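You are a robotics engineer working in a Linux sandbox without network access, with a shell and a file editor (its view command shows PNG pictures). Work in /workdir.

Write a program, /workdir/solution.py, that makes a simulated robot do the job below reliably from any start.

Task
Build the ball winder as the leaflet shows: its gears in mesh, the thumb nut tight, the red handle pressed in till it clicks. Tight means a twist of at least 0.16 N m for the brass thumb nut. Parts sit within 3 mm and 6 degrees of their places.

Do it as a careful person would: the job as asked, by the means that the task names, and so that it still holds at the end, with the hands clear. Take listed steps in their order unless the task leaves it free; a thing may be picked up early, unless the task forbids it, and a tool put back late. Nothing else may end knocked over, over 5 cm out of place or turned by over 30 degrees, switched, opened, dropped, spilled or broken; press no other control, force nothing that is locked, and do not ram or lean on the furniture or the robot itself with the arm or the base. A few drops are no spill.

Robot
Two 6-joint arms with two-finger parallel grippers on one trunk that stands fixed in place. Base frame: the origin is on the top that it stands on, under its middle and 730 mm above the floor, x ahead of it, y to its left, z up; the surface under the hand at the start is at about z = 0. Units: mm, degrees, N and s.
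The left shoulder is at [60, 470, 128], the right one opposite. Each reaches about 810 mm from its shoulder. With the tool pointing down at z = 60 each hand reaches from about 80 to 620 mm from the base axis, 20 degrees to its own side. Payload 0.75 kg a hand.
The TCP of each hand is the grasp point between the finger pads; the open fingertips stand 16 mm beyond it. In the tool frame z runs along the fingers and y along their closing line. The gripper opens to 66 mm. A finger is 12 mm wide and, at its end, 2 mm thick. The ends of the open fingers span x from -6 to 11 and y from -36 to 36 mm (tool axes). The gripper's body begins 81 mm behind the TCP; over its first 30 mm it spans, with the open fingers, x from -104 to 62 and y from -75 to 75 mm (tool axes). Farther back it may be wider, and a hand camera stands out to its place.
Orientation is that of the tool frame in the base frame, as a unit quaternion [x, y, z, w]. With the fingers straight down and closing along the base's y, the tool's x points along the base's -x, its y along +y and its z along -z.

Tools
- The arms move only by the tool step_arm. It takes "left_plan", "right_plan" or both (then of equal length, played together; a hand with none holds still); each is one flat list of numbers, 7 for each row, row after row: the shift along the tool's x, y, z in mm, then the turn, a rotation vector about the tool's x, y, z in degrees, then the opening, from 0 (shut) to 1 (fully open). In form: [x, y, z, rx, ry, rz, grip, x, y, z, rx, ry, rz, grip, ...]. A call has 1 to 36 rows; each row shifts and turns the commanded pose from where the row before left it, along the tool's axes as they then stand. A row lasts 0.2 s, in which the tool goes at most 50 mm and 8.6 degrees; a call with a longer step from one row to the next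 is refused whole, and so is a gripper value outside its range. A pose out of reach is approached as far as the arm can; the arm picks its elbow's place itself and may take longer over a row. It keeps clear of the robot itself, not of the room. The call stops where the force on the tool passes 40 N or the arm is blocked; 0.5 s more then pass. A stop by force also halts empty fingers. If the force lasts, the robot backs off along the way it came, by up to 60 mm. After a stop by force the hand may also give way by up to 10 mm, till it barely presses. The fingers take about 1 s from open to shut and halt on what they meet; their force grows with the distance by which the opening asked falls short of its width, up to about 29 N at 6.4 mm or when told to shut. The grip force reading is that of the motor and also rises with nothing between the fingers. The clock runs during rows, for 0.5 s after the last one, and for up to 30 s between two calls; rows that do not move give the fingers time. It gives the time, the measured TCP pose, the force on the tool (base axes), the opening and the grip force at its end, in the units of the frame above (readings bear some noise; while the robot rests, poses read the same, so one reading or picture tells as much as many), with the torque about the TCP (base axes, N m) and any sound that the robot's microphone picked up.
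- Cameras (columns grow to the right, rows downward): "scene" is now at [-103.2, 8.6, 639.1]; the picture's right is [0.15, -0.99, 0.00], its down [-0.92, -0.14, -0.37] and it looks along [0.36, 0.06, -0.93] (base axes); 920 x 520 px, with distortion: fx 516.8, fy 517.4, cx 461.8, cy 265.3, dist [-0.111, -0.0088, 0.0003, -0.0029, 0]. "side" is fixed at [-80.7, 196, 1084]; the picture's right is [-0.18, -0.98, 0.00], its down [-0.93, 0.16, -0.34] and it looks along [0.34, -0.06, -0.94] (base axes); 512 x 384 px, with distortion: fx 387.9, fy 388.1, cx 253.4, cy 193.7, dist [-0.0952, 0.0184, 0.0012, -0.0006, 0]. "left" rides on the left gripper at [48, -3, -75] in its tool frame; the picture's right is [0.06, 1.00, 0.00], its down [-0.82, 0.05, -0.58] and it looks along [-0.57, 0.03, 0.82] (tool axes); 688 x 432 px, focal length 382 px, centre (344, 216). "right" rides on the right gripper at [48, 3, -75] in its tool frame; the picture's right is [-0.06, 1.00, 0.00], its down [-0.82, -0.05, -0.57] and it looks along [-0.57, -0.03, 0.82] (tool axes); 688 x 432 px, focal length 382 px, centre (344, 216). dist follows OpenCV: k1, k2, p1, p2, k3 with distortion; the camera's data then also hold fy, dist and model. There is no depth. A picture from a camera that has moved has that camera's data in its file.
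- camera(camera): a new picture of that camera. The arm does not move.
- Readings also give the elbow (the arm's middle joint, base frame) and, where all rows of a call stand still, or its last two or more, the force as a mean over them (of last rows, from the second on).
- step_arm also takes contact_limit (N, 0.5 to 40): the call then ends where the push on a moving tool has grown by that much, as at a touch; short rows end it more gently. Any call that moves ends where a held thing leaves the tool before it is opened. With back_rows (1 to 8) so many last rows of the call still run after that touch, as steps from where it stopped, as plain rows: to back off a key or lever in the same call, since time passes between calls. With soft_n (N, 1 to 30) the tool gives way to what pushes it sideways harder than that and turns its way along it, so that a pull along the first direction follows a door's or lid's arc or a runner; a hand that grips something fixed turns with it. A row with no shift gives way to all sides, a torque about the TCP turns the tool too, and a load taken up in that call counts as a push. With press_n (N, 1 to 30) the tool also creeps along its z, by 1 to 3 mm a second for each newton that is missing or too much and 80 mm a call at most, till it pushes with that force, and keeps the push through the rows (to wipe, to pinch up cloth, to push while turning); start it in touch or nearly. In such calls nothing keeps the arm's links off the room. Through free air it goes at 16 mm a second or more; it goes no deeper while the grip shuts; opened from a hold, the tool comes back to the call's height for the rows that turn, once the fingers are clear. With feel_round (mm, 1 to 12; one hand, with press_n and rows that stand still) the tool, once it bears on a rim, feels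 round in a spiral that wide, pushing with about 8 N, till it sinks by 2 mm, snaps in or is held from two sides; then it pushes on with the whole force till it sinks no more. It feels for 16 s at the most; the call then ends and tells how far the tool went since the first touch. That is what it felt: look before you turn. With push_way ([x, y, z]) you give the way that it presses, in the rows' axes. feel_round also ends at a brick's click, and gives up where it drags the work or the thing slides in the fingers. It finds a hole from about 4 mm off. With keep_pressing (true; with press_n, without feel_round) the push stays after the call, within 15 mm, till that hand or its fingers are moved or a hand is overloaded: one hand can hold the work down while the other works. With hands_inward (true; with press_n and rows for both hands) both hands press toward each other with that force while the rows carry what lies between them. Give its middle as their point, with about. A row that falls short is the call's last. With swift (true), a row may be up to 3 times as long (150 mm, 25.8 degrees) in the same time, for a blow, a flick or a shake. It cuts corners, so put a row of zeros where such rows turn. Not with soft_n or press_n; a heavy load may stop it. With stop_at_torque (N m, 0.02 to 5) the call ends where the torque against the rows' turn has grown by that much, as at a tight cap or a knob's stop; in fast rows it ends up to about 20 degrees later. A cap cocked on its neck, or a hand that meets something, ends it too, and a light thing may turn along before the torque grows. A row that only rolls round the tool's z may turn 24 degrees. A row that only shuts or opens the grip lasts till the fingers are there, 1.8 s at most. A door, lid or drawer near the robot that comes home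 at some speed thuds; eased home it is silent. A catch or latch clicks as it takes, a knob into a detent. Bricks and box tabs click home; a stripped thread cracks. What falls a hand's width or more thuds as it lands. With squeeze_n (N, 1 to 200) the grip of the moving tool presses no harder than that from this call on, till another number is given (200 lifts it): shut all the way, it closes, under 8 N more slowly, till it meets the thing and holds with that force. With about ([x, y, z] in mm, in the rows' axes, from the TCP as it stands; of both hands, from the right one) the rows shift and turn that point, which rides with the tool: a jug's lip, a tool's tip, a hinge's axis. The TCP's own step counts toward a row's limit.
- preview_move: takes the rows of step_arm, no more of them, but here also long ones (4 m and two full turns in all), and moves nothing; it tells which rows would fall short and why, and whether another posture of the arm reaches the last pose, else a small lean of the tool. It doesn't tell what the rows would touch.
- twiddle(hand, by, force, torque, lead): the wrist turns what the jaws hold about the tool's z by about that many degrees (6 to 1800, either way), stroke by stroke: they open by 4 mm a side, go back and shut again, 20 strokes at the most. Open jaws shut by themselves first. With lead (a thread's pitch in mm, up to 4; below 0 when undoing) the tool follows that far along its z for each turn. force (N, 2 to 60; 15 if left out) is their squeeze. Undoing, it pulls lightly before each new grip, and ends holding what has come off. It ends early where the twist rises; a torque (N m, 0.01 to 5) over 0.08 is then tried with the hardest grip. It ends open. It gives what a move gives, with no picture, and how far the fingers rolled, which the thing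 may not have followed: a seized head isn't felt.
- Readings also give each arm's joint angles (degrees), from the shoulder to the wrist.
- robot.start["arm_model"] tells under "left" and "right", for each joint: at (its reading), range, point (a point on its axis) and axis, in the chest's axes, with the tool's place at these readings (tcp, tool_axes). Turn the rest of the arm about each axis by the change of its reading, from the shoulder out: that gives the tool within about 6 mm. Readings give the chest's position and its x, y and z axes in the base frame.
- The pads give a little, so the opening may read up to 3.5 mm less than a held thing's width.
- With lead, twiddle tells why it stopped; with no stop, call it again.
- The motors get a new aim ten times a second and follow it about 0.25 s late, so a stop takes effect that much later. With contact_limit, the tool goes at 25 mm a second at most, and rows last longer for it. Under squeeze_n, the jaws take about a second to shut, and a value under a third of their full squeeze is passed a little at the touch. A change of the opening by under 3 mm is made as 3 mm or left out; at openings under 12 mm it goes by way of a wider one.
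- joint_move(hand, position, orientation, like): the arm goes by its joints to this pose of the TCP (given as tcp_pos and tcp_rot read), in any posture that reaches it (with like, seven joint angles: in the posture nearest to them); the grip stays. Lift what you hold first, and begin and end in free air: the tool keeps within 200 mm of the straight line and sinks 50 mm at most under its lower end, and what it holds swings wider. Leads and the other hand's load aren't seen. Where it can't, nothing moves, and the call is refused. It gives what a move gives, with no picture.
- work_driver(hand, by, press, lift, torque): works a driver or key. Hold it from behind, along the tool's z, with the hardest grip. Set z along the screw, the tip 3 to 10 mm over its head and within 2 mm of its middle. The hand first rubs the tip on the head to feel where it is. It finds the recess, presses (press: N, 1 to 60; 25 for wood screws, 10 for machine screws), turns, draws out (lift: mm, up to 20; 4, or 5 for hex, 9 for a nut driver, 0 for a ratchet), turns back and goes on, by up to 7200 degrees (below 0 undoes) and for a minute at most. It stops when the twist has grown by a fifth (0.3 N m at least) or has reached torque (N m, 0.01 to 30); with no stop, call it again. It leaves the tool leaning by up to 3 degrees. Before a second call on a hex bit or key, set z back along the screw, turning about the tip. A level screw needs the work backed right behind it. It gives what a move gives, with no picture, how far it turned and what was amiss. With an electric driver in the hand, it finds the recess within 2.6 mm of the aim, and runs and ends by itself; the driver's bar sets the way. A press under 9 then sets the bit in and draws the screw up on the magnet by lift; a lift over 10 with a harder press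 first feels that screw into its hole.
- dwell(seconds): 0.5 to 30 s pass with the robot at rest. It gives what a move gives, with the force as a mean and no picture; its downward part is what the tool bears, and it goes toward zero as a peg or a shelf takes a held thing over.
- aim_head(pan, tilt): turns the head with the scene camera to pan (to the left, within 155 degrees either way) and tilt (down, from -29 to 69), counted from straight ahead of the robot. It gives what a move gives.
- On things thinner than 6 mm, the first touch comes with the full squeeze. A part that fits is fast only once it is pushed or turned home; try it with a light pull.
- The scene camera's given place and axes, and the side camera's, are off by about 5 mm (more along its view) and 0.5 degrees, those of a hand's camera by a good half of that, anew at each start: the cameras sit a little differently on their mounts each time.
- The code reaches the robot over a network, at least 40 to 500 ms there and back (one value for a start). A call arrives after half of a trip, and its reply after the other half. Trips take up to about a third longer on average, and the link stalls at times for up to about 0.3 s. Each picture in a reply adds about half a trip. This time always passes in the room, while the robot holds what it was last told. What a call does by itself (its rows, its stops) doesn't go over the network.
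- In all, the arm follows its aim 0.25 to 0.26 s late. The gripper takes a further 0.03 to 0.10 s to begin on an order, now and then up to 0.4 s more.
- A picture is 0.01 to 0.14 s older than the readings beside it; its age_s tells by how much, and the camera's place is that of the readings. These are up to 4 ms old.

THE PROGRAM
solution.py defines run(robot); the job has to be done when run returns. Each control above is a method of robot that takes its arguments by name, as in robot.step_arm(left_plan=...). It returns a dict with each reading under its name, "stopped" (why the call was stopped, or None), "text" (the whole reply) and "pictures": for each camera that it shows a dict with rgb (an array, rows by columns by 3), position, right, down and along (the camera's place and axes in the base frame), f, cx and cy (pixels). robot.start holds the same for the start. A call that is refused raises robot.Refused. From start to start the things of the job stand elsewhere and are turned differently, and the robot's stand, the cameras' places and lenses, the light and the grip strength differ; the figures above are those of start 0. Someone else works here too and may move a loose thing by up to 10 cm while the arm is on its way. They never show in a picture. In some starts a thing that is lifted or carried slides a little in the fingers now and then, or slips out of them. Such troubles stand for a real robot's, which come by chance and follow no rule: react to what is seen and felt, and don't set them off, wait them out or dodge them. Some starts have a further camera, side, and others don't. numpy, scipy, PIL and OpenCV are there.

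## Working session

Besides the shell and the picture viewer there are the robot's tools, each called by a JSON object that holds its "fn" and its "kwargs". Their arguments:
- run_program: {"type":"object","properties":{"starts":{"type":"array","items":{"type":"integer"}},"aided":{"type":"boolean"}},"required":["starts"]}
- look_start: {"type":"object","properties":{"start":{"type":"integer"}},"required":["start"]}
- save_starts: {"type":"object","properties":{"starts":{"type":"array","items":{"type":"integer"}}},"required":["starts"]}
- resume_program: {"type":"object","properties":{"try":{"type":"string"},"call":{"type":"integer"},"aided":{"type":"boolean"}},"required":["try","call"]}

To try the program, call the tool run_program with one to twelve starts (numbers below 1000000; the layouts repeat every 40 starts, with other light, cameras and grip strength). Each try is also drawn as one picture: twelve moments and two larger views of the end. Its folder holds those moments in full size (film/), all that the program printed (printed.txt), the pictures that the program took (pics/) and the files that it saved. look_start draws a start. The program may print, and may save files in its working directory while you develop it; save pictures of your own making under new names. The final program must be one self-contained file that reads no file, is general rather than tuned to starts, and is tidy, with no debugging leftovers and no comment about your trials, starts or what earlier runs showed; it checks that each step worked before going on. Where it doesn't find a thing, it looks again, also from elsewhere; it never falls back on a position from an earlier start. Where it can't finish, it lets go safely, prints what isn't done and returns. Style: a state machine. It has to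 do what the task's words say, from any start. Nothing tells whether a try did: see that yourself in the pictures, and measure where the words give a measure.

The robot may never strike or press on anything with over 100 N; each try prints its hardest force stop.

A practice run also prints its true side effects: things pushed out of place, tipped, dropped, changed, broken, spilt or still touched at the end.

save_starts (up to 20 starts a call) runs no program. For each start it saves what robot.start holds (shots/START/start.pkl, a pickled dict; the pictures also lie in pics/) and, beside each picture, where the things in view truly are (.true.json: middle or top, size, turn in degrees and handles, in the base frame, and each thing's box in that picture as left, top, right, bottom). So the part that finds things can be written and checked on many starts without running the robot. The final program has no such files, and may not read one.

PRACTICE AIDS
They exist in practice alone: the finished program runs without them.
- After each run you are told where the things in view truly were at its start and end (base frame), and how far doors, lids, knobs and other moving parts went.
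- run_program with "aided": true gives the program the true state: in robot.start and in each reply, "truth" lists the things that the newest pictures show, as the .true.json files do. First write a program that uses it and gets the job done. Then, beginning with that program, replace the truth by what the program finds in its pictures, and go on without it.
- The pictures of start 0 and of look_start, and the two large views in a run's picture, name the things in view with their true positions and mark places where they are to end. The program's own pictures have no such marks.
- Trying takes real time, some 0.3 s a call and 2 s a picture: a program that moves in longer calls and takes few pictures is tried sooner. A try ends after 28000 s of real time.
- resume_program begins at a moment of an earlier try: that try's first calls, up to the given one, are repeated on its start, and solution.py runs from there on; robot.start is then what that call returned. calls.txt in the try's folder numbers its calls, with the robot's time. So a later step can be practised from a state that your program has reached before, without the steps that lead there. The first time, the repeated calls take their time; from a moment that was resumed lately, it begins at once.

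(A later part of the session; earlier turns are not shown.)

```bash
cd /workdir && cat src/c_things.py src/d_sight.py
```

```text
# ---------------------------------------------------------------- solids

Solid = namedtuple("Solid", "pose half round")


def drum(radius, low, high, x=0.0, y=0.0):
    return Solid(frame((x, y, (low + high) / 2)), np.array([radius, radius, (high - low) / 2]), True)


def block(half_x, half_y, low, high, x=0.0, y=0.0):
    return drum(0, low, high, x, y)._replace(half=np.array([half_x, half_y, (high - low) / 2]), round=False)


def placed(pose, solids):
    return [solid._replace(pose=pose @ solid.pose) for solid in solids]


def hidden(solids, points, eye, grow):
    """Which points the solids, grown by so much, hide from the eye."""
    hit = np.zeros(len(points), bool)
    for solid in solids:
        back, half = inverse(solid.pose), np.maximum(solid.half + grow, 0.1)
        start = carry(back, points)
        way = carry(back, eye) - start + 1e-9
        ends = np.stack([(-half - start) / way, (half - start) / way])
        enter, leave = ends.min(0), ends.max(0)
        if solid.round:
            square = np.sum(way[:, :2] ** 2, 1)
            middle = -np.sum(start[:, :2] * way[:, :2], 1) / square
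            rest = middle ** 2 - (np.sum(start[:, :2] ** 2, 1) - half[0] ** 2) / square
            chord = np.sign(rest) * np.sqrt(np.abs(rest))
            enter[:, 0], leave[:, 0] = middle - chord, middle + chord
        hit |= np.maximum(enter.max(1), 0) < np.minimum(leave.min(1), 1)
    return hit


def gaps(solids, points):
    """Each point's distance from the nearest solid, below zero inside."""
    least = np.full(len(points), np.inf)
    for solid in solids:
        own = np.abs(carry(inverse(solid.pose), points))
        if solid.round:
            own[:, 0], own[:, 1] = np.hypot(own[:, 0], own[:, 1]), 0
        over = own - solid.half
        least = np.minimum(least, np.linalg.norm(np.maximum(over, 0), axis=1) + np.minimum(over.max(1), 0))
    return least


# ---------------------------------------------------------------- the kit

BOARD_TOP, BASE_TOP, WASHER_TOP = 9.0, 37.0, 38.5
SPINDLE_Y, GEAR_Y, WHEEL_Y, GUIDE_Y = 45.0, 2.7, -74.6, 120.0
POST_TOPS = {SPINDLE_Y: 89.5, GEAR_Y: 59.5, WHEEL_Y: 82.0}
BOARD = block(115, 300, 0, BOARD_TOP, 45, -5)
BASE = block(60, 140, BOARD_TOP, BASE_TOP)
HOLDER = block(16, 41, BOARD_TOP, 26.7, 105, 220)
POSTS = [drum(4, BASE_TOP, top, 0, y) for y, top in POST_TOPS.items()]
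FIXTURES = [BOARD, BASE, HOLDER]
TABLE = block(2000, 2000, -50, 0)
# Behind the board stand the leaflet, leaning back, and other people's things.
BACKDROP = block(200, 900, -200, 600, 200, 0)._replace(pose=frame((190, 0, 0), (0, 25, 0)) @ frame((200, 0, 200)))
KIT_OUTLINE = np.vstack(
    [rectangle(60, 140, BASE_TOP, ANY),
     moved(frame((45, -5, 0)), rectangle(111, 295.8, BOARD_TOP, DARK, 6.0)),
     moved(frame((105, 220, 0)), rectangle(16.1, 41.1, 26.6, ANY)),
     ring((0, GUIDE_Y, BASE_TOP), 4.2, DARK, 16), ring((105, 195, 26.6), 4.5, DARK, 12)]
    + [ring((0, y, WASHER_TOP), 9.1, ANY, 20) for y in POST_TOPS])
KIT_OUTLINE[:200, 9:] = (0.8, 0.55, -0.2)


def ground(points):
    """The height of the table, board, base or holder under each point."""
    height = np.zeros(len(points))
    for solid in (BOARD, HOLDER, BASE):
        over = np.all(np.abs(points[:, :2] - solid.pose[:2, 3]) < solid.half[:2], 1)
        height[over] = solid.pose[2, 3] + solid.half[2]
    return height


# ---------------------------------------------------------------- the parts

def tooth_outline(count, shape, tone):
    """The edge of a gear's face at z = 0; shape lists (radius, half width) from root to tip."""
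    edges = [samples([[shape[-1][0], 0, 0]], (0, 1, 0), (1, 0, 0), tone)]
    gap = heading(180 / count)
    edges.append(samples([shape[0][0] * gap], np.cross(UP, gap), gap, tone))
    for side in (1, -1):
        for (r0, w0), (r1, w1) in zip(shape, shape[1:]):
            out = unit([w0 - w1, side * (r1 - r0), 0])
            edges.append(line((r0, side * w0, 0), (r1, side * w1, 0), out, tone, 1.5))
    return np.vstack([moved(frame(turn=(0, 0, 360 * k / count)), np.vstack(edges)) for k in range(count)])


class Part:
    """A turned part: its profile lists (radius, z) from the middle of its foot to its top."""

    def __init__(self, name, tone, profile, holes=(), teeth=0, shape=None):
        self.name, self.tone, self.teeth = name, tone, teeth
        self.profile = np.array(profile, float)
        self.height = self.profile[-1, 1]
        self.middle = self.height / 2 * UP
        self.radius = shape[-1][0] if teeth else self.profile[:, 0].max()
        self.walls = [(a, b) for a, b in zip(self.profile, self.profile[1:]) if b[1] > a[1]]
        self.core = [drum(min(a[0], b[0]), a[1], b[1]) for a, b in self.walls]
        self.solids = [drum(max(a[0], b[0]), a[1], b[1]) for a, b in self.walls]
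        steps = unit(np.diff(self.profile, axis=0))
        faces = np.c_[steps[:, 1], -steps[:, 0]]
        rims, self.faces, self.corner = [], [], []
        for k, (radius, z) in enumerate(self.profile[1:-1]):
            if teeth and k < 2:
                rim = moved(frame(z * UP), tooth_outline(teeth, shape, tone))
            else:
                rim = ring(z * UP, radius, tone, int(np.clip(2 * radius, 16, 64)))
            rims.append(rim)
            self.faces.append(np.stack([out * rim[:, 6:9] + up * UP for out, up in faces[k:k + 2]], 1))
            self.corner.append(np.full(len(rim), wrap(bearing(steps[k + 1]) - bearing(steps[k]))))
        self.rims, self.faces, self.corner = np.vstack(rims), np.vstack(self.faces), np.concatenate(self.corner)
        self.hull = self.rims[::1 + len(self.rims) // 250, :3]
        self.holes = [(ring((x, 0, z), radius, DARK, 16), 1 if z else -1) for x, z, radius in holes]
        if teeth:
            self.solids[0] = drum(self.radius, 0, self.profile[2, 1])
            self.walls = self.walls[1:]

    def outline(self, eye):
        """The edges that show from this eye, in the part's own frame."""
        facing = np.einsum("nki,ni->nk", self.faces, eye - self.rims[:, :3]) > 0
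        crease = facing.all(1) & (np.abs(self.corner) > 30)
        rims = self.rims.copy()
        rims[crease, 9:] = ANY
        edges = [rims[crease | ((facing[:, 0] != facing[:, 1]) & (self.corner > 0))]]
        edges += [flanks(eye, low, high, self.tone, 2.5) for low, high in self.walls if high[1] - low[1] > 3]
        edges += [hole for hole, side in self.holes if side * (eye[2] - hole[0, 2]) > 20]
        edges = np.vstack(edges)
        return edges[~hidden(self.core, edges[:, :3], eye, -0.3)]

    def resting(self, pose):
        """The pose let down, or raised, until the part touches the ground."""
        hull = carry(pose, self.hull)
        return shifted(pose, np.max(ground(hull) - hull[:, 2]) * UP)


GEAR = Part("small gear", ORANGE, [(0, 0), (20.2, 0), (20.2, 12), (11, 12), (11, 22), (0, 22)],
            [(0, 22, 4.15), (0, 0, 4.15)], 14, [(20.2, 2.83), (24, 2.69), (27.5, 1.0)])
WHEEL = Part("crank wheel", TEAL, [(0, 0), (48.1, 0), (48.1, 12), (14, 12), (14, 30), (0, 30)],
             [(0, 30, 4.15), (0, 0, 4.15)], 30, [(48.1, 2.96), (52, 2.42), (55.1, 0.83)])
NUT = Part("thumb nut", WARM, [(0, 0), (9, 0), (9, 4), (13.3, 4), (13.3, 13.8), (0, 13.8)],
           [(0, 13.8, 3.3), (0, 0, 3.3)])
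SPINDLE = Part("spindle", WHITE, [(0, 0), (19, 0), (19, 28), (44.2, 28), (44.2, 32), (18.4, 32), (17.6, 101.8),
                                  (20, 104.3), (20, 111.6), (17, 115), (0, 115)])
HANDLE = Part("handle", RED, [(0, 0), (2.8, 0), (3.7, 0.9), (3.7, 10.8), (6.3, 10.8), (5.75, 38.5), (9.15, 53.3),
                              (9.1, 67), (5.8, 71), (0, 71)])
GUIDE = Part("yarn guide", DARK, [(0, 0), (2.9, 0), (4, 1.2), (4, 16), (6.5, 16), (6.5, 66), (3, 70), (0, 70)])
PARTS = [GEAR, SPINDLE, WHEEL, NUT, HANDLE, GUIDE]
GUIDE.solids.append(block(13, 2.5, 70, 104))
CRANK_RADIUS, WHEEL_FACE = 37.0, 12.0
# ---------------------------------------------------------------- finding things

MAT_SPOTS = np.array([[x, y, BOARD_TOP] for x in range(-60, 151, 10) for y in range(-290, 281, 10)], float)
MAT_SPOTS = MAT_SPOTS[ground(MAT_SPOTS) == BOARD_TOP]
WORK_AREA = block(200, 420, -50, 50, 50, 0)
WORK_GRID = np.array([[x, y, 20] for x in range(-125, 226, 50) for y in range(-400, 401, 50)], float)

# Tests on the log ratios red/green and green/blue and the log brightness, against the mat's.
COLOURS = {
    GEAR: lambda a, b, light: (b > 0.55) & (a > 0.52 * b) & (a < 1.2 * b) & (a + b > 1.1),
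    SPINDLE: lambda a, b, light: (light > 0.3) & (np.abs(a) < 0.25) & (b < 0.25),
    WHEEL: lambda a, b, light: a < -0.3,
    NUT: lambda a, b, light: (b > 0.6) & (a < 0.5 * b),
    HANDLE: lambda a, b, light: (a > 0.45) & (b < 0.45 * a),
    GUIDE: lambda a, b, light: (light < -0.5) & (np.abs(a) < 0.25) & (np.abs(b) < 0.3),
}

# Tilts in which a part comes to rest: as it is laid out, leaning on an edge, and after a tumble.
STANCES = {
    GEAR: ((0,), (16, 30), (90, 155, 180)),
    SPINDLE: ((0,), (10,), (47, 106, 180)),
    WHEEL: ((0,), (8, 18, 30), (156, 180)),
    NUT: ((0,), (18, 45), (90,)),
    HANDLE: ((85,), (73, 98), (0, 180)),
    GUIDE: ((90,), (78, 102), (0,)),
}

Sighting = namedtuple("Sighting", "pose quality")


def tints(shot, grey):
    level = np.log(shot.rgb + 10) - grey
    return level[..., 0] - level[..., 1], level[..., 1] - level[..., 2], level[..., 1]


def mat_grey(shot, solids):
    """The mat's colour in this picture, or None if too little of it shows."""
    spots = MAT_SPOTS[shot.sees(carry(inverse(shot.pose), MAT_SPOTS))]
    spots = spots[~hidden(solids, spots + UP, shot.pose[:3, 3], 0)]
    if len(spots) < 25:
        return None
    level = np.log(shot.colours(shot.pixels(spots)) + 10)
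    return np.median(level[level[:, 1] >= np.percentile(level[:, 1], 40)], 0)


def patches(shot, mask, z):
    """The outlines of a mask's patches, laid on the level z."""
    mask = cv2.morphologyEx((mask & (shot.blocked == 0)).astype(np.uint8), cv2.MORPH_OPEN, np.ones((3, 3)))
    contours = cv2.findContours(mask, cv2.RETR_EXTERNAL, cv2.CHAIN_APPROX_NONE)[0]
    return [shot.on_level(c, z)[:, :2].astype(np.float32) for c in contours if len(c) > 12]


def kit_edges(eye, solids):
    points = KIT_OUTLINE[:, :3]
    return KIT_OUTLINE[~(hidden([BASE, HOLDER], points, eye, -0.5) | hidden(POSTS + solids, points, eye, 1.0))]


def fit_kit(shot, place, covariance, solids, reaches=(8, 5, 3, 2), search=0):
    """Fits the kit's edges; place(x) is the camera's pose."""
    view = (shot, lambda x: inverse(place(x)), lambda pose: kit_edges(inverse(pose)[:3, 3], solids))
    return fit_outlines([view], covariance, reaches, search)


def find_kit(shot):
    """The kit's pose in the robot's frame from a picture of the head, or None."""
    level = np.log(shot.rgb + 10).reshape(-1, 3)
    a, b, light = tints(shot, np.median(level[level[:, 1] > np.median(level[:, 1])], 0))
    wood = cv2.morphologyEx(((b > 0.17) & (b < 0.6) & (a > 0.05)).astype(np.uint8), cv2.MORPH_OPEN, np.ones((7, 7)))
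    found = []
    for patch in patches(shot, wood > 0, BASE_TOP):
        centre, (across, along), yaw = cv2.minAreaRect(patch)
        if across > along:
            across, along, yaw = along, across, yaw + 90
        if not (90 < across < 190 and 220 < along < 360):
            continue
        for turn in (0, 180):
            guess = frame((*centre, 0), (0, 0, yaw + turn))
            fit = fit_kit(shot, lambda x: inverse(nudged(guess, x)) @ shot.pose,
                          np.diag([15, 15, 5, 0.6, 0.6, 4]) ** 2, [], (12, 8, 5, 3, 2), 20)
            kit = nudged(guess, fit.x)
            found.append(Sighting(frame((*kit[:2, 3], 0), (0, 0, bearing(kit[:, 0]))), fit.support))
    best = max(found, key=lambda sighting: sighting.quality, default=None)
    return best.pose if best and best.quality > 0.55 else None


def part_edges(part, eye, pose, solids):
    """The part's edges, in its own frame, that an eye sees past the other solids."""
    edges = part.outline(carry(inverse(pose), eye))
    return edges[~hidden(solids, carry(pose, edges[:, :3]), eye, -0.8)]


def refine(part, pose, shots, solids, spread, axes=np.eye(3)):
    """Fits a part's pose to pictures; spread is the doubt of its middle, then of its turn, along the axes."""
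    middle = carry(pose, part.middle)

    def at(x):
        return frame(middle + axes @ x[:3], axes @ x[3:]) @ shifted(pose, -middle)

    def view(shot):
        back = inverse(shot.pose)
        return (shot, lambda x: back @ at(x),
                lambda seen: part_edges(part, shot.pose[:3, 3], shot.pose @ seen, solids))

    fit = fit_outlines([view(shot) for shot in shots], np.diag(spread) ** 2.0)
    return Sighting(at(fit.x), fit.support * min(fit.count / 20, 1))


def stances(part, tilts):
    for tilt in tilts:
        count = 1 if tilt % 180 == 0 else 24 if part.height > 50 and 60 < tilt < 120 else 8
        for way in np.arange(count) * 360 / count:
            for spin in np.arange(3) * 120 / part.teeth if part.teeth else [0]:
                yield frame(turn=tilt * heading(way)) @ frame(turn=(0, 0, spin))


def doubt_at_rest(part, pose):
    """How far a resting part may be off: hardly at all in height and tilt if it stands flat."""
    if abs(pose[2, 2]) > 0.999:
        return 4, 4, 1, 0.5, 0.5, 8
    return 4, 4, 4, 8, 8, 8


def rest_on_ray(part, pose, shot, pixel):
    """The part at rest where its middle shows at this pixel."""
    for _ in range(3):
        middle = carry(pose, part.middle)
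        pose = shifted(pose, shot.on_level(pixel, middle[2])[0] - middle)
        rested = part.resting(pose)
        pose = shifted(pose, 0.7 * (rested[:3, 3] - pose[:3, 3]))
    return rested


def slide(part, pose, shot, solids, reach):
    """The pixel, within reach mm, at which the part's middle fits best, and the score there."""
    eye, middle = shot.pose[:3, 3], carry(pose, part.middle)
    edges = moved(inverse(shot.pose) @ pose, part_edges(part, eye, pose, solids))
    edges = edges[edges[:, 9:].any(1) & shot.sees(edges[:, :3])]
    if len(edges) < 12:
        return shot.pixels(middle), 0.0
    shift, score = shot.best_shift(edges, int(reach * shot.focal[0] / np.linalg.norm(middle - eye)) + 1)
    return shot.pixels(middle) + shift, score


def match_near(part, guesses, shot, solids, reach, spread, axes=np.eye(3)):
    """The best fit near some guessed poses of a part that need not rest on the ground."""
    slid = sorted(((*slide(part, pose, shot, solids, reach), pose) for pose in guesses), key=lambda s: -s[1])
    found = []
    for pixel, _, pose in slid[:3]:
        middle = carry(pose, part.middle)
        way = unit(shot.rays(pixel)[0]) * np.linalg.norm(middle - shot.pose[:3, 3])
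        found.append(refine(part, shifted(pose, shot.pose[:3, 3] + way - middle), [shot], solids, spread, axes))
    return max(found, key=lambda sighting: sighting.quality)


def match_resting(part, tilts, places, shot, solids, reach):
    """Fits of a part that rests with one of these tilts near one of these places."""
    slid = []
    for place in places:
        for stance in stances(part, tilts):
            pose = part.resting(shifted(stance, place - carry(stance, part.middle)))
            slid.append((*slide(part, pose, shot, solids, reach), pose))
    slid.sort(key=lambda entry: -entry[1])
    poses = [rest_on_ray(part, pose, shot, pixel) for pixel, score, pose in slid[:4] if score > 0.1]
    return [refine(part, pose, [shot], solids, doubt_at_rest(part, pose)) for pose in poses]


def coloured(part, pose, shot, mask, solids):
    """The share of the part's unhidden body that has its colour in the picture."""
    body = carry(pose, part.hull * (0.7, 0.7, 0.9) + 0.1 * part.middle)
    body = body[shot.sees(carry(inverse(shot.pose), body)) & ~hidden(solids, body, shot.pose[:3, 3], -0.8)]
    u, v = np.round(shot.pixels(body)).astype(int).T
    return float(np.mean(mask[v, u])) if len(body) else 0.0


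def places_of(part, shot, mask):
    """Where patches of the part's colour lie in the work area, the likeliest first."""
    area = max(np.pi * part.radius ** 2, 1.4 * part.radius * part.height)
    found = []
    for patch in patches(shot, mask, BOARD_TOP + min(part.height / 2, part.radius)):
        centre = np.array([*cv2.minAreaRect(patch)[0], 0.0])
        share = cv2.contourArea(patch) / area
        if gaps([WORK_AREA], centre[None])[0] < 0 and 0.08 < share < 4:
            found.append((abs(np.log(share)), centre))
    return [place for _, place in sorted(found, key=lambda entry: entry[0])][:4]


def find_part(part, shot, grey, solids, near=None):
    """Looks for a loose part near a given place, then wherever else it may show."""
    mask = COLOURS[part](*tints(shot, grey))
    groups = [] if near is None else [([near], 12 + part.height / 5)]
    if part in (SPINDLE, GUIDE):
        groups.append((WORK_GRID[shot.sees(carry(inverse(shot.pose), WORK_GRID))], 30))
    else:
        groups += [([place], 8 + part.height / 5) for place in places_of(part, shot, mask)]
    best = Sighting(None, 0.0)
    for tilts, likelihood in zip(STANCES[part], (1.0, 0.9, 0.8)):
        for places, reach in groups:
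            if best.quality > 0.8 * likelihood or not tilts:
                break
            for pose, quality in match_resting(part, tilts, places, shot, solids, reach):
                quality *= min(0.5 + coloured(part, pose, shot, mask, solids), 1) * likelihood
                if tilts is STANCES[part][1] and np.ptp(ground(carry(pose, 1.3 * part.hull))) == 0:
                    quality *= 0.7
                best = max(best, Sighting(pose, quality), key=lambda sighting: sighting.quality)
    return best


def find_crank_hole(wheel, shot, solids):
    """The wheel's pose turned by whole teeth so that its x axis points at the handle's hole, if that shows."""
    found, eye = [Sighting(wheel, 0.0)], shot.pose[:3, 3]
    for tooth in range(WHEEL.teeth):
        pose = wheel @ frame(turn=(0, 0, tooth * 360 / WHEEL.teeth))
        inner, outer = (carry(pose, ring((CRANK_RADIUS, 0, WHEEL_FACE), radius, ANY, 12)[:, :3]) for radius in (2.2, 7))
        if np.all(shot.sees(carry(inverse(shot.pose), outer)) & ~hidden(solids + placed(pose, WHEEL.core[1:]), inner, eye, 1)):
            inside, around = (np.log(shot.colours(shot.pixels(points)) + 10) @ (1, -0.5, -0.5) for points in (inner, outer))
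            redder = np.median(inside) - np.percentile(around, 75)
            found.append(Sighting(pose, redder * (redder > 0.25)))
    return max(found, key=lambda sighting: sighting.quality)
```

```bash
cd /workdir && cat src/e_arm.py src/f_hand.py src/g_bench.py
```

```text
# ---------------------------------------------------------------- the arm's build

def finger_outline(width):
    """The edges of the fingers that a hand camera sees, in the tool's frame."""
    edges = []
    for side in (1, -1):
        near, far, root, outer, back = (np.array([x, side * (y + width / 2), z]) for x, y, z in (
            (7.0, 0, 16.6), (-1.8, 0, 16.5), (-22.06, 5.65, -39.1), (8.2, 2.6, 15.4), (16.2, 19.5, -24.0)))
        edges += [line(near, far + (1, 0, 0), (0, -side, 0), DARK, 1.0),
                  line(0.97 * far + 0.03 * root, root, (0, -side, 0), DARK, 2.4),
                  line(outer, back, (1, 0, 0.5), DARK, 2.2)]
    return np.vstack(edges)


def finger_cover(shot, mount, width):
    """The pixels that the fingers cover, with a margin."""
    cover = np.zeros((shot.height, shot.width), np.uint8)
    blade = [(8.2, 0, 16.6), (-1.8, 0, 16.5), (-26, 6.7, -50), (-26, 25, -50), (18.5, 25, -35), (8.2, 2.2, 16.6)]
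    knuckle = [(x, y, z) for x, z in ((28, -42), (30, -55), (10, -62), (20, -35)) for y in (5, 28)]
    for side in (1, -1):
        for piece in (blade, knuckle):
            corners = (np.array(piece) + (0, width / 2, 0)) * (1, side, 1)
            pixels = np.round(shot.project(carry(inverse(mount), corners))).astype(np.int32)
            cv2.fillConvexPoly(cover, cv2.convexHull(pixels), 1)
    return cv2.dilate(cover, np.ones((11, 11), np.uint8))


def hand_points(width):
    """Points on the fingers, then on the gripper's body and cameras, in the tool's frame."""
    fingers = [(x, side * (width / 2 + y), z)
               for z in (16, 10, 3, -5, -14, -24, -38, -52, -66)
               for x in np.linspace(max(-2 - 0.37 * (16 - z), -26), min(8 + 0.25 * (16 - z), 30), 4)
               for y in (0.1 * (16 - z), min(2 + 0.44 * (16 - z), 28)) for side in (1, -1)]
    rail = [(x, y, z) for x in (-24, 0, 24) for y in np.linspace(-76, 76, 9) for z in (-80, -100, -125)]
    cameras = [(x, y, z) for y in (-26, 0, 26)
               for x, z in ((44, -70), (63, -70), (63, -95), (-45, -90), (-65, -90), (-85, -90),
                            (-105, -90), (-105, -115), (-105, -140))]
    wrist = [(*(48 * heading(angle))[:2], z) for angle in range(0, 360, 45) for z in (-150, -190, -230)]
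    return np.array(fingers), np.array(rail + cameras + wrist)


def hand_solids(width):
    """Rough solids of the fingers, then of the gripper's body, cameras and wrist, in the tool's frame."""
    fingers = [block(half, thick, low, high, 2, side * (width / 2 + thick))
               for side in (1, -1) for half, thick, low, high in ((8, 4, -4, 16), (16, 9, -35, -4), (27, 14, -80, -35))]
    return fingers + [block(26, 77, -130, -79), block(11, 27, -97, -68, 53), block(42, 27, -145, -86, -64),
                      drum(50, -240, -125)]


def hand_gap(link, width):
    """The least gap between two hands, fingers against fingers aside; link is one's pose in the other's frame."""
    points, body = np.vstack(hand_points(width)), hand_solids(width)[6:]
    return min(gaps(body, carry(pose, points)).min() for pose in (link, inverse(link)))


class Chain:
    """An arm's six moving joints, in the robot's frame."""

    def __init__(self, model, reading):
        self.used = [k for k, axis in enumerate(model["axis"]) if np.any(axis)]
        chest = frame(reading["chest position"])
        self.points = carry(chest, model["point"])[self.used]
        self.axes = unit(np.array(model["axis"])[self.used])
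        self.at = np.array(model["at"])[self.used]
        self.range = np.array(model["range"])[self.used]
        self.tool = chest @ frame(model["tcp"])
        self.tool[:3, :3] = Rotation.from_matrix(np.transpose(model["tool_axes"])).as_matrix()

    def forward(self, joints):
        """The tool's pose, and its twist for a degree of each joint."""
        pose, points, axes = np.eye(4), [], []
        for point, axis, angle in zip(self.points, self.axes, joints - self.at):
            points.append(carry(pose, point))
            axes.append(pose[:3, :3] @ axis)
            turn = frame(turn=axis * angle)
            turn[:3, 3] = point - turn[:3, :3] @ point
            pose = pose @ turn
        pose = pose @ self.tool
        points, axes = carry(inverse(pose), points), np.array(axes) @ pose[:3, :3]
        return pose, np.hstack([np.radians(np.cross(points, axes)), axes]).T

    def solve(self, target, joints):
        """The joint angles near the given ones that reach a pose, or None."""
        weights = np.array([1, 1, 1, 4, 4, 4.0])
        for _ in range(30):
            pose, jacobian = self.forward(joints)
            miss = twist_of(inverse(pose) @ target) * weights
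            if np.linalg.norm(miss) < 0.02:
                return joints
            jacobian = jacobian * weights[:, None]
            step = np.linalg.solve(jacobian.T @ jacobian + 0.01 * np.eye(6), jacobian.T @ miss)
            joints = joints + step / max(1, np.abs(step).max() / 25)
        return None

    def posture(self, target):
        """Joint angles with the elbow up that reach a pose well inside their ranges, or None."""
        swivel, sense = bearing(carry(target, (0, 0, -200)) - self.points[0]), self.axes[0, 2]
        roll = wrap(swivel - bearing(target[:3, 2] - target[:3, 0]))
        joints = self.solve(target, np.array([sense * swivel, 10, 85, 0, 85, sense * roll]))
        if joints is None:
            return None
        joints[5] = wrap(joints[5])
        inside = np.all((joints > self.range[:, 0] + 6) & (joints < self.range[:, 1] - 6))
        return joints if inside and joints[2] > 22 and joints[4] > 8 and abs(joints[3]) < 100 else None
# ---------------------------------------------------------------- the hands

class Setback(Exception):
    """A step did not work; the message says how."""


class Drift:
    """Learns, as a Gaussian process over the joint angles, how the tool lies off its reading."""

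    STEADY = np.diag(np.square([0.7] * 6 + [3, 3, 3, 3, 3, 3.5] + [8, 8, 2, 0.3, 0.3, 0.8]))
    SMOOTH = np.diag(np.square([0.1, 0.2, 0.25, 0.3, 0.3, 0.4]))
    LOCAL = np.diag(np.square([0.4, 0.4, 0.5, 0.2, 0.2, 0.2]))
    SINGLE = np.diag(np.square([0.2, 0.2, 0.3, 0.08, 0.08, 0.08]))

    def __init__(self, chain):
        self.chain, self.sites, self.evidence, self.pull = chain, [], [], []
        self.mix, self.weights = np.zeros((0, 0)), np.zeros(0)

    def site(self, joints):
        pose, jacobian = self.chain.forward(joints)
        back, outer = pose[:3, :3].T, np.zeros((6, 6))
        outer[:3, :3] = outer[3:, 3:] = back
        outer[:3, 3:] = np.radians(back @ np.cross(np.eye(3), pose[:3, 3]).T)
        return joints, np.hstack([jacobian, np.eye(6), outer])

    def kernel(self, left, right):
        (qa, a), (qb, b) = (map(np.array, zip(*sites)) for sites in (left, right))
        apart = np.sum(((qa[:, None] - qb) * (1, 1, 1, 1, 1, 0.5)) ** 2, 2)[:, None, :, None]
        steady = np.einsum("iak,jbk->iajb", a @ self.STEADY, b)
        smooth = np.einsum("iak,jbk->iajb", a[..., :6] @ self.SMOOTH, b[..., :6])
        total = steady + smooth * np.exp(-apart / 2400) + self.LOCAL[:, None] * np.exp(-apart / 200)
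        return total.reshape(6 * len(left), -1)

    def expect(self, joints):
        """The tool's twist off its reading at these joint angles, and its covariance."""
        here = [self.site(joints)]
        covariance = self.kernel(here, here) + self.SINGLE
        if not self.sites:
            return np.zeros(6), covariance
        link = self.kernel(here, self.sites)
        return link @ self.weights, covariance - link @ self.mix @ link.T

    def learn(self, joints, fit):
        """Takes in a fit that was made round the expected twist."""
        twist, covariance = self.expect(joints)
        self.pull.append(fit.evidence @ (twist + fit.x) + np.linalg.solve(covariance, fit.x))
        self.evidence.append(fit.evidence)
        self.sites.append(self.site(joints))
        for notes in (self.pull, self.evidence, self.sites):
            del notes[3:-50]
        evidence = block_diag(*self.evidence)
        kernel = self.kernel(self.sites, self.sites) + np.kron(np.eye(len(self.sites)), self.SINGLE)
        gain = np.linalg.inv(np.eye(len(kernel)) + evidence @ kernel)
        self.mix, self.weights = gain @ evidence, gain @ np.concatenate(self.pull)


class Hand:
    """One arm with its gripper and camera. Its poses are true poses in the kit's frame."""

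    def __init__(self, bench, side):
        self.bench, self.side = bench, side
        self.chain = Chain(bench.reading["arm_model"][side], bench.reading)
        self.drift = Drift(self.chain)
        self.mount = inverse(self.read) @ Shot(bench.picture(side)).pose
        self.aim, self.slack = self.joints, np.zeros(6)
        self.opening, self.grey = FULL_OPENING, None
        self.load = self.held = None

    def value(self, name):
        return self.bench.reading[f"{self.side}_{name}"]

    @property
    def read(self):
        pose = frame(self.value("tcp_pos"))
        pose[:3, :3] = Rotation.from_quat(self.value("tcp_rot")).as_matrix()
        return pose

    @property
    def joints(self):
        angles = np.array(self.value("joint angles"))[self.chain.used]
        exact = self.chain.solve(self.read, angles)
        return angles if exact is None else exact

    @property
    def pose(self):
        return nudged(inverse(self.bench.kit) @ self.read, self.drift.expect(self.joints)[0])

    @property
    def width(self):
        return self.value("grip_width")

    def joints_for(self, target):
        """The joint readings at which the tool truly is at a pose, or None."""
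        joints = self.chain.posture(self.bench.kit @ target)
        if joints is None:
            return None
        twist = self.drift.expect(joints)[0]
        return self.chain.solve(self.bench.kit @ target @ inverse(frame(twist[:3], twist[3:])), joints)

    # -- moving

    def play(self, rows, **options):
        """Runs rows of six numbers at the present opening; tells why they stopped, if they did."""
        for first in range(0, len(rows), 36):
            plan = [float(v) for row in rows[first:first + 36] for v in (*row, self.opening / FULL_OPENING)]
            stopped = self.bench.call("step_arm", **{f"{self.side}_plan": plan}, **options)["stopped"]
            if stopped:
                self.aim, self.slack = self.joints, np.zeros(6)
                return stopped
        return None

    def roll(self, angle, step, **options):
        """Turns the tool about its own axis, clockwise as it looks."""
        count = int(abs(angle) / step) + 1
        self.aim = self.aim + np.eye(6)[5] * angle * np.sign(self.chain.forward(self.aim)[1][5, 5])
        return self.play([np.eye(6)[5] * angle / count] * count + [np.zeros(6)] * 2, **options)

    def push(self, force, rows=3, **options):
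        """Presses along the tool, which leaves every joint's slack taken up that way."""
        self.play([np.zeros(6)] * rows, press_n=force, **options)
        self.aim = self.joints
        way = np.linalg.solve(self.chain.forward(self.aim)[1], np.eye(6)[2])
        self.slack = self.play_at(self.read) * np.clip(20 * way, -1, 1)

    def play_at(self, pose):
        """How far each joint trails its aim through friction, which grows with the reach."""
        reach = np.linalg.norm((carry(pose, (0, 0, -100)) - self.chain.points[0])[:2])
        return np.array([0.12, max(0.0027 * (reach - 100), 0.3), 0.4, 0.18, 0.22, 0.18])

    def rows_to(self, targets, step):
        """Rows along straight lines through the targets that also take up the joints' slack."""
        rows, joints, forward = [], self.joints, lambda angles: self.chain.forward(angles)[0]
        for target in targets:
            start, end = joints, self.joints_for(target)
            if end is None:
                raise Setback(f"the {self.side} arm cannot reach there")
            first, last = forward(start), forward(end)
            length = np.linalg.norm(last[:3, 3] - first[:3, 3])
            turn = max(np.abs(end - start).max(), np.linalg.norm(turn_of(inverse(first) @ last)))
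            count = int(max(length / step, turn / 4.5)) + 1
            for share in np.arange(1, count + 1) / count:
                share -= 0.4 * np.sin(2 * np.pi * share) / (2 * np.pi)
                pose = forward(start + share * (end - start))
                pose[:3, 3] = first[:3, 3] + share * (last[:3, 3] - first[:3, 3])
                reached = self.chain.solve(pose, joints)
                if reached is None:
                    raise Setback(f"the {self.side} arm finds no way there")
                slack = np.clip(self.slack + 6 * (reached - joints), -self.play_at(pose), self.play_at(pose))
                aim = self.aim + reached - joints + slack - self.slack
                rows += split_row(inverse(forward(self.aim)) @ forward(aim))
                self.aim, self.slack, joints = aim, slack, reached
        return rows

    def glide(self, *targets, step=28.0, **options):
        aim, slack = self.aim, self.slack
        try:
            rows = self.rows_to(targets, step)
        except Setback:
            self.aim, self.slack = aim, slack
            raise
        return self.play(rows + [np.zeros(6)], **options)

    def settle(self, target, point=(0, 0, 0), across=0.8, along=1.5, tries=6):
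        """Corrects the tool until a point of it is this near its target, across and along the tool."""
        for left in range(tries, -1, -1):
            off = inverse(target) @ self.pose
            miss = carry(off, point) - point
            if np.hypot(miss[0], miss[1]) < across and abs(miss[2]) < along and np.linalg.norm(turn_of(off)) < 1.0:
                return True
            if not left or self.glide(target, step=10):
                return False

    def open(self, width):
        self.opening = float(np.clip(width, 0, FULL_OPENING))
        self.play([np.zeros(6)] * 2)

    # -- seeing

    def find_mount(self):
        """Fits the camera's seat on the gripper to the edges of the open fingers."""
        shot, edges, fits = Shot(self.bench.picture(self.side)), finger_outline(self.width), []
        for depth in (-7, -3.5, 0, 3.5, 7):
            guess = nudged(self.mount, (0, 0, depth, 0, 0, 0))
            fit = fit_outlines([(shot, lambda x: inverse(nudged(guess, x)), lambda pose: edges)],
                               np.diag([2, 2, 3, 0.3, 0.3, 0.3]) ** 2, (12, 8, 5, 3, 2), 20)
            fits.append(Sighting(nudged(guess, fit.x), fit.support))
        return max(fits, key=lambda sighting: sighting.quality)

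    def look(self):
        """A picture with its true pose, found from the kit's edges where these show."""
        shot, joints = Shot(self.bench.picture(self.side)), self.joints
        shot.blocked = finger_cover(shot, self.mount, self.width)
        tool, covariance = self.pose, self.drift.expect(joints)[1]
        doubt = np.sqrt(np.diag(covariance))
        search = int(min(6 * np.hypot(doubt[:2].max(), 3 * doubt[3:5].max()), 70))
        solids = self.bench.loads() + self.bench.standing() + self.bench.beside(self)
        fit = fit_kit(shot, lambda x: nudged(tool, x) @ self.mount, covariance, solids,
                      *(((20, 12, 8, 5, 3, 2), search) if search > 12 else ((6, 4, 3, 2), 0)))
        shot.anchored = fit.support > 0.6 and fit.count > 25
        if shot.anchored:
            self.drift.learn(joints, fit)
        shot.pose = self.pose @ self.mount
        if self.grey is None and shot.anchored:
            self.grey = mat_grey(shot, FIXTURES + solids)
        return shot


def split_row(step):
    """A step as one row, or as several where it is too long for one."""
    twist = twist_of(step)
    count = int(max(np.linalg.norm(twist[:3]) / 48, np.linalg.norm(twist[3:]) / 8.3)) + 1
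    turn = frame(turn=-twist[3:] / count)[:3, :3]
    return [np.r_[np.linalg.matrix_power(turn, k) @ twist[:3], twist[3:]] / count for k in range(count)]
# ---------------------------------------------------------------- the bench

class Bench:
    """The robot's link, and what is known about the things round it."""

    def __init__(self, robot):
        self.robot, self.reading = robot, robot.start
        self.kit = np.eye(4)
        self.poses = {}
        self.hands = []
        self.left, self.right = self.hands = [Hand(self, "left"), Hand(self, "right")]

    def call(self, name, **arguments):
        try:
            self.reading = getattr(self.robot, name)(**arguments)
        except self.robot.Refused as refusal:
            raise Setback(f"{name} was refused: {refusal}") from refusal
        return self.reading

    def picture(self, camera):
        return self.robot.camera(camera=camera)["pictures"][camera]

    def other(self, hand):
        return self.right if hand is self.left else self.left

    def standing(self, but=None):
        """The solids of the parts that lie or sit somewhere."""
        return [solid for part, pose in self.poses.items() if part is not but for solid in placed(pose, part.solids)]

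    def loads(self):
        return [solid for hand in self.hands if hand.load for solid in placed(hand.pose @ hand.held, hand.load.solids)]

    def beside(self, hand):
        """The solids of the other hand."""
        other = self.other(hand)
        return placed(other.pose, hand_solids(other.width))

    def obstacles(self, but=None):
        """All that a hand must keep clear of, the ground aside."""
        body = [drum(58, 0, 60), drum(38, 0, 700, -5, 0)]
        for hand in self.hands:
            x, y = hand.chain.points[0, :2]
            body += [drum(105, 0, 22, x, y), drum(72, 0, 190, x, y)]
        return [BASE, HOLDER] + POSTS + placed(inverse(self.kit), body) + self.standing(but)

    def travel(self, hand, target, step=28.0):
        """Takes a hand up, across and down to a pose, no higher than the way needs."""
        start, end = hand.pose, hand.joints_for(target)
        if end is None:
            raise Setback(f"the {hand.side} arm cannot reach there")
        points = np.vstack(hand_points(hand.width))
        if hand.load:
            points = np.vstack([points, carry(hand.held, hand.load.hull)])
        way, first = [], hand.joints
        for share in np.linspace(0, 1, 25):
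            pose = inverse(self.kit) @ hand.chain.forward(first + share * (end - first))[0]
            pose[:3, 3] = start[:3, 3] + share * (target[:3, 3] - start[:3, 3])
            way.append(pose)
        solids = self.obstacles() + self.beside(hand) + [BOARD, TABLE]
        for level in np.arange(min(start[2, 3], target[2, 3]), 330, 12.0):
            raised = [shifted(pose, max(level - pose[2, 3], 0) * UP) for pose in way]
            cloud = np.vstack([carry(pose, points) for pose in raised])
            if gaps(solids, cloud).min() > 16:
                break
        stops = [shifted(pose, (level - pose[2, 3]) * UP) for pose in (start, target) if level > pose[2, 3] + 3]
        if level > start[2, 3] + 3 and hand.joints_for(stops[0]) is None:
            stops = stops[1:]
        stopped = hand.glide(*stops, target, step=step)
        if stopped:
            raise Setback(f"the {hand.side} arm was stopped: {stopped}")

    def parking(self, hand):
        shoulder = hand.chain.points[0]
        return inverse(self.kit) @ hand_pose(shoulder * (1, 0.96, 0) + (160, 0, 240), 0)

    def park(self, hand):
        """Takes a hand out of the way, to its own side."""
        if np.linalg.norm(hand.pose[:3, 3] - self.parking(hand)[:3, 3]) > 40:
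            self.travel(hand, self.parking(hand))

    def overview(self):
        """A picture from the head with its true pose, or None if the kit does not show in it."""
        shot = Shot(self.picture("scene"))
        given = inverse(self.kit) @ shot.pose
        fit = fit_kit(shot, lambda x: nudged(given, x), np.diag([5, 5, 8, 1, 1, 1.0]) ** 2,
                      self.standing(), search=12)
        shot.pose = nudged(given, fit.x)
        return shot if fit.support > 0.5 else None
```

```bash
cd /workdir && cat src/h_plans.py
```

```text
# ---------------------------------------------------------------- planning grasps and seats

# The fingers close on a part at height z of its axis, which then lies at (x, 0, depth) in the tool's frame.
Hold = namedtuple("Hold", "z x depth width")
TOP_HOLDS = {GEAR: Hold(19, 2, 11, 22), SPINDLE: Hold(108, 2, 0, 40), WHEEL: Hold(23, 2, 8, 28),
             NUT: Hold(9, 0, 11, 26.6), HANDLE: Hold(60, 2, 5, 18.3), GUIDE: Hold(56, 2, 6, 13)}
SIDE_HOLDS = {SPINDLE: Hold(62, 2, 3, 36), HANDLE: Hold(25, 3, 11.5, 12), GUIDE: Hold(27, 3, 11.5, 13)}
CLEAR_OPENING = 20.0

# Where a part's foot ends, and how far above that it first meets its post or hole.
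Seat = namedtuple("Seat", "place rise")
SEATS = {GEAR: Seat((0, GEAR_Y, WASHER_TOP), 21.3), SPINDLE: Seat((0, SPINDLE_Y, WASHER_TOP), 51.3),
         WHEEL: Seat((0, WHEEL_Y, WASHER_TOP), 43.8), NUT: Seat((0, WHEEL_Y, 70.2), 11.8),
         HANDLE: Seat((-CRANK_RADIUS, WHEEL_Y, WASHER_TOP + 1.2), 10.8), GUIDE: Seat((0, GUIDE_Y, 21.0), 16.0)}
SPINS = {WHEEL: (180,), GUIDE: (0, 180)}
GUIDE_STAND = frame((105, 245, 11))

Grasp = namedtuple("Grasp", "hand pose hold")


def grasp_pose(pose, hold, spin, lean):
    """The tool on a part: lean turns it about its closing line, from along the part's axis."""
    return (pose @ frame(hold.z * UP, (0, 0, spin)) @ frame(turn=(0, lean, 0))
            @ np.diag([-1.0, 1, -1, 1]) @ frame((-hold.x, 0, -hold.depth)))


def backed(pose, distance):
    return pose @ frame(-distance * UP)


def tilt_of(tool):
    return angle_between(tool[:3, 2], -UP)


def crowding(poses, width, solids):
    """A cost for each pose of the tool that grows as it comes near the solids, the ground or the backdrop."""
    fingers, body = hand_points(width)

    def least(points, things):
        return gaps(things, np.vstack([carry(pose, points) for pose in poses])).reshape(len(poses), -1).min(1)

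    def short(gap, wanted):
        return np.maximum(wanted - gap, 0)

    return (short(least(fingers, solids), 6) ** 2 + 8 * short(least(fingers, [BOARD, TABLE]), 1.5) ** 2
            + short(least(body, solids + [BOARD, TABLE]), 20) ** 2 / 8
            + short(least(np.vstack([fingers, body]), [BACKDROP]), 10) / 2)


def strain(hand, poses):
    """A cost for reaching all these poses; infinite if one is out of reach."""
    cost = 0.0
    for pose in poses:
        joints = hand.chain.posture(hand.bench.kit @ pose)
        if joints is None:
            return np.inf
        cost = max(cost, max(70 - joints[2], 0) / 4 + max(abs(joints[5]) - 120, 0) / 8 + (joints[5] / 90) ** 2)
    return cost


def cheapest(options, extra):
    """The option of least cost and that cost, of (cost, option) pairs; extra(option) adds to each."""
    best, least = None, np.inf
    for cost, option in sorted(options, key=lambda pair: pair[0]):
        if cost >= least:
            break
        cost += extra(option)
        if cost < least:
            best, least = option, cost
    return best, least


def seat_of(bench, part):
    """The place of a part's foot in the finished winder."""
    if part is HANDLE:
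        return carry(bench.poses[WHEEL], (CRANK_RADIUS, 0, 0)) * (1, 1, 0) + SEATS[part].place[2] * UP
    return np.array(SEATS[part].place, float)


def plan_seat(bench, hand, part, held, spins=None):
    """The pose in which a part held like this is best seated, and its cost."""
    seats = [frame(seat_of(bench, part), (0, 0, spin)) for spin in spins or SPINS.get(part, range(0, 360, 20))]
    tools = [seat @ inverse(held) for seat in seats]
    solids = [solid for solid in bench.obstacles(but=part) if gaps([solid], seats[0][None, :3, 3] + UP)[0] > 0]
    costs = crowding(tools, TOP_HOLDS[part].width + CLEAR_OPENING, solids) + tilt_of(tools[0]) ** 2 / 40
    above = (SEATS[part].rise + 25) * UP
    return cheapest(zip(costs, seats),
                    lambda seat: strain(hand, [seat @ inverse(held), shifted(seat, above) @ inverse(held)]))


def seat_costs(bench, part):
    """For each hand, the cost of seating a part that it holds from the top."""
    held = inverse(grasp_pose(np.eye(4), TOP_HOLDS[part], 0, 0))
    return {hand: plan_seat(bench, hand, part, held, range(0, 360, 45))[1] for hand in bench.hands}


def grasp_options(part, pose):
    """Tool poses that close across the part's axis and point about down, each with its hold and lean."""
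    up = pose[2, :3]
    level = bearing(up) if up[2] < 0.9995 else 0.0
    for spin in (0, 180) if part is GUIDE and up[2] > 0.9 else level + np.arange(0, 360, 15):
        plumb = bearing((up[2], up @ heading(spin)))
        leans = [(TOP_HOLDS[part], 0.0)]
        if part in SIDE_HOLDS:
            leans += [(SIDE_HOLDS[part], plumb + more) for more in (0, 12, -12, 25, -25) if 60 < abs(plumb + more) < 125]
        elif 10 < abs(plumb) < 60:
            leans += [(TOP_HOLDS[part], share * plumb) for share in (0.35, 0.7, 1)]
        for hold, lean in leans:
            tool = grasp_pose(pose, hold, spin, lean)
            if tilt_of(tool) < 42:
                yield tool, hold, lean


def plan_grasp(bench, part, before=None):
    """The best way to take a part with its seat in mind; before is a grasp to stay near."""
    pose, solids, seating = bench.poses[part], bench.obstacles(but=part), seat_costs(bench, part)
    options, relay = [], 40.0
    for tool, hold, lean in grasp_options(part, pose):
        cost = crowding([tool, backed(tool, 25)], hold.width + CLEAR_OPENING, solids).max() + tilt_of(tool) ** 2 / 60
        passing = hold is not TOP_HOLDS[part] and min(cost for cost, _ in takeovers(part, inverse(tool) @ pose))
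        for hand in bench.hands:
            if hold is not TOP_HOLDS[part]:
                route = min(seating[bench.other(hand)] + passing, relay)
            else:
                route = relay + abs(lean) / 10 if lean else min(seating[hand], relay)
            if before:
                route += np.linalg.norm(turn_of(inverse(before.pose) @ tool)) / 8 + 20 * (hand is not before.hand)
            options.append((cost + route, Grasp(hand, tool, hold)))

    def extra(grasp):
        cost = strain(grasp.hand, [grasp.pose, backed(grasp.pose, 50)])
        if part in SPINS and grasp.hold is TOP_HOLDS[part] and cost < np.inf:
            cost += min(plan_seat(bench, grasp.hand, part, inverse(grasp.pose) @ pose)[1], relay)
        return cost

    grasp, cost = cheapest(options, extra)
    if cost > 160:
        raise Setback(f"there is no way to grasp the {part.name}")
    return grasp


def takeovers(part, held):
    """The other hand's grasps from the top on a part held like this, in the part's frame, with their costs."""
    tools = [grasp_pose(np.eye(4), TOP_HOLDS[part], spin, 0) for spin in bearing(held[1, :2]) + np.arange(0, 360, 45)]
    gap = [min(hand_gap(held @ backed(tool, distance), 40) for distance in (0, 25, 50)) for tool in tools]
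    return [(max(26 - least, 0) ** 2 / 4, tool) for least, tool in zip(gap, tools)]


def plan_meeting(bench, giver):
    """Where in the air the giver should hold its part, and the other hand's grasp on it from the top."""
    part, taker = giver.load, bench.other(giver)
    hold, solids, options = TOP_HOLDS[part], bench.obstacles(), []
    place = carry(inverse(bench.kit), (215, 0, 0)) + (0, -15, 165 + part.radius)
    grasps = [(cost, tool) for cost, tool in takeovers(part, giver.held) if cost < 30]
    for way in np.sign(taker.chain.points[0, 1]) * 90 + np.array([0, 25, -25, 50, -50]):
        for tilt in (45, 30, 60):
            for spin in range(0, 360, 20):
                pose = frame(place, way * UP) @ frame(turn=(0, tilt, 0)) @ frame(-hold.z / 2 * UP, spin * UP)
                offer = pose @ inverse(giver.held)
                if tilt_of(offer) < 70:
                    options += [(cost + (tilt_of(offer) ** 2 + tilt ** 2) / 200, (offer, pose @ tool)) for cost, tool in grasps]
    meeting, _ = cheapest(options, lambda pair: crowding(pair, 40, solids).sum() + strain(giver, [pair[0], backed(pair[0], 60)])
                          + strain(taker, [pair[1], backed(pair[1], 70)]))
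    if meeting is None:
        raise Setback("the hands cannot meet")
    return meeting[0], Grasp(taker, meeting[1], hold)


def plan_rest(bench, hand):
    """A free place on the mat, near both arms, and the pose of the tool that sets its load down there."""
    part, solids, options = hand.load, bench.obstacles(), []
    plumb = hand_pose((0, 0, 0), 0)
    lean = angle_between((plumb @ hand.held)[:3, 2], UP)
    stance = UP if lean < 60 else unit((plumb @ hand.held)[:3, 2] * (1, 1, 0)) if lean < 125 else -UP
    level = turn_of(swing((plumb @ hand.held)[:3, 2], stance))
    tool = frame(turn=level * min(1, 25 / max(np.linalg.norm(level), 1))) @ plumb
    middle = carry(inverse(bench.kit), (0, 0, 0))[1]
    for x in (95, 110, 125):
        for y in range(-200, 201, 25):
            for yaw in range(0, 360, 45):
                pose = frame(turn=(0, 0, yaw)) @ tool @ hand.held
                pose = part.resting(shifted(pose, (x, middle + y, 0) - carry(pose, part.middle)))
                hull = carry(pose, part.hull)
                room = min(gaps(solids, hull).min(), gaps([TABLE], hull).min() + 200 * (np.ptp(ground(hull)) == 0))
                options.append((max(30 - room, 0) ** 2 / 8 + abs(y) / 5, pose @ inverse(hand.held)))
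    width = hand.width + CLEAR_OPENING
    tool, _ = cheapest(options, lambda pose: crowding([pose], width, solids)[0] + strain(hand, [pose, backed(pose, 50)]))
    if tool is None:
        raise Setback(f"there is no place to set the {part.name} down")
    return tool


def room_to_roll(bench, hand, sense):
    """How far the tool can turn about its axis, one way or the other, within its range and clear of things."""
    angles = sense * np.arange(10, 240, 10)
    wrist = hand.joints[5] + angles * np.sign(hand.chain.forward(hand.joints)[1][5, 5])
    tools = [hand.pose @ frame(turn=angle * UP) for angle in angles]
    solids = [solid for solid in bench.obstacles() if gaps([solid], carry(hand.pose, [20 * UP]))[0] > 15]
    free = (np.abs(wrist) < 160) & (crowding(tools, hand.width, solids) < 6)
    return sense * 10.0 * np.argmin(np.r_[free, False])
```

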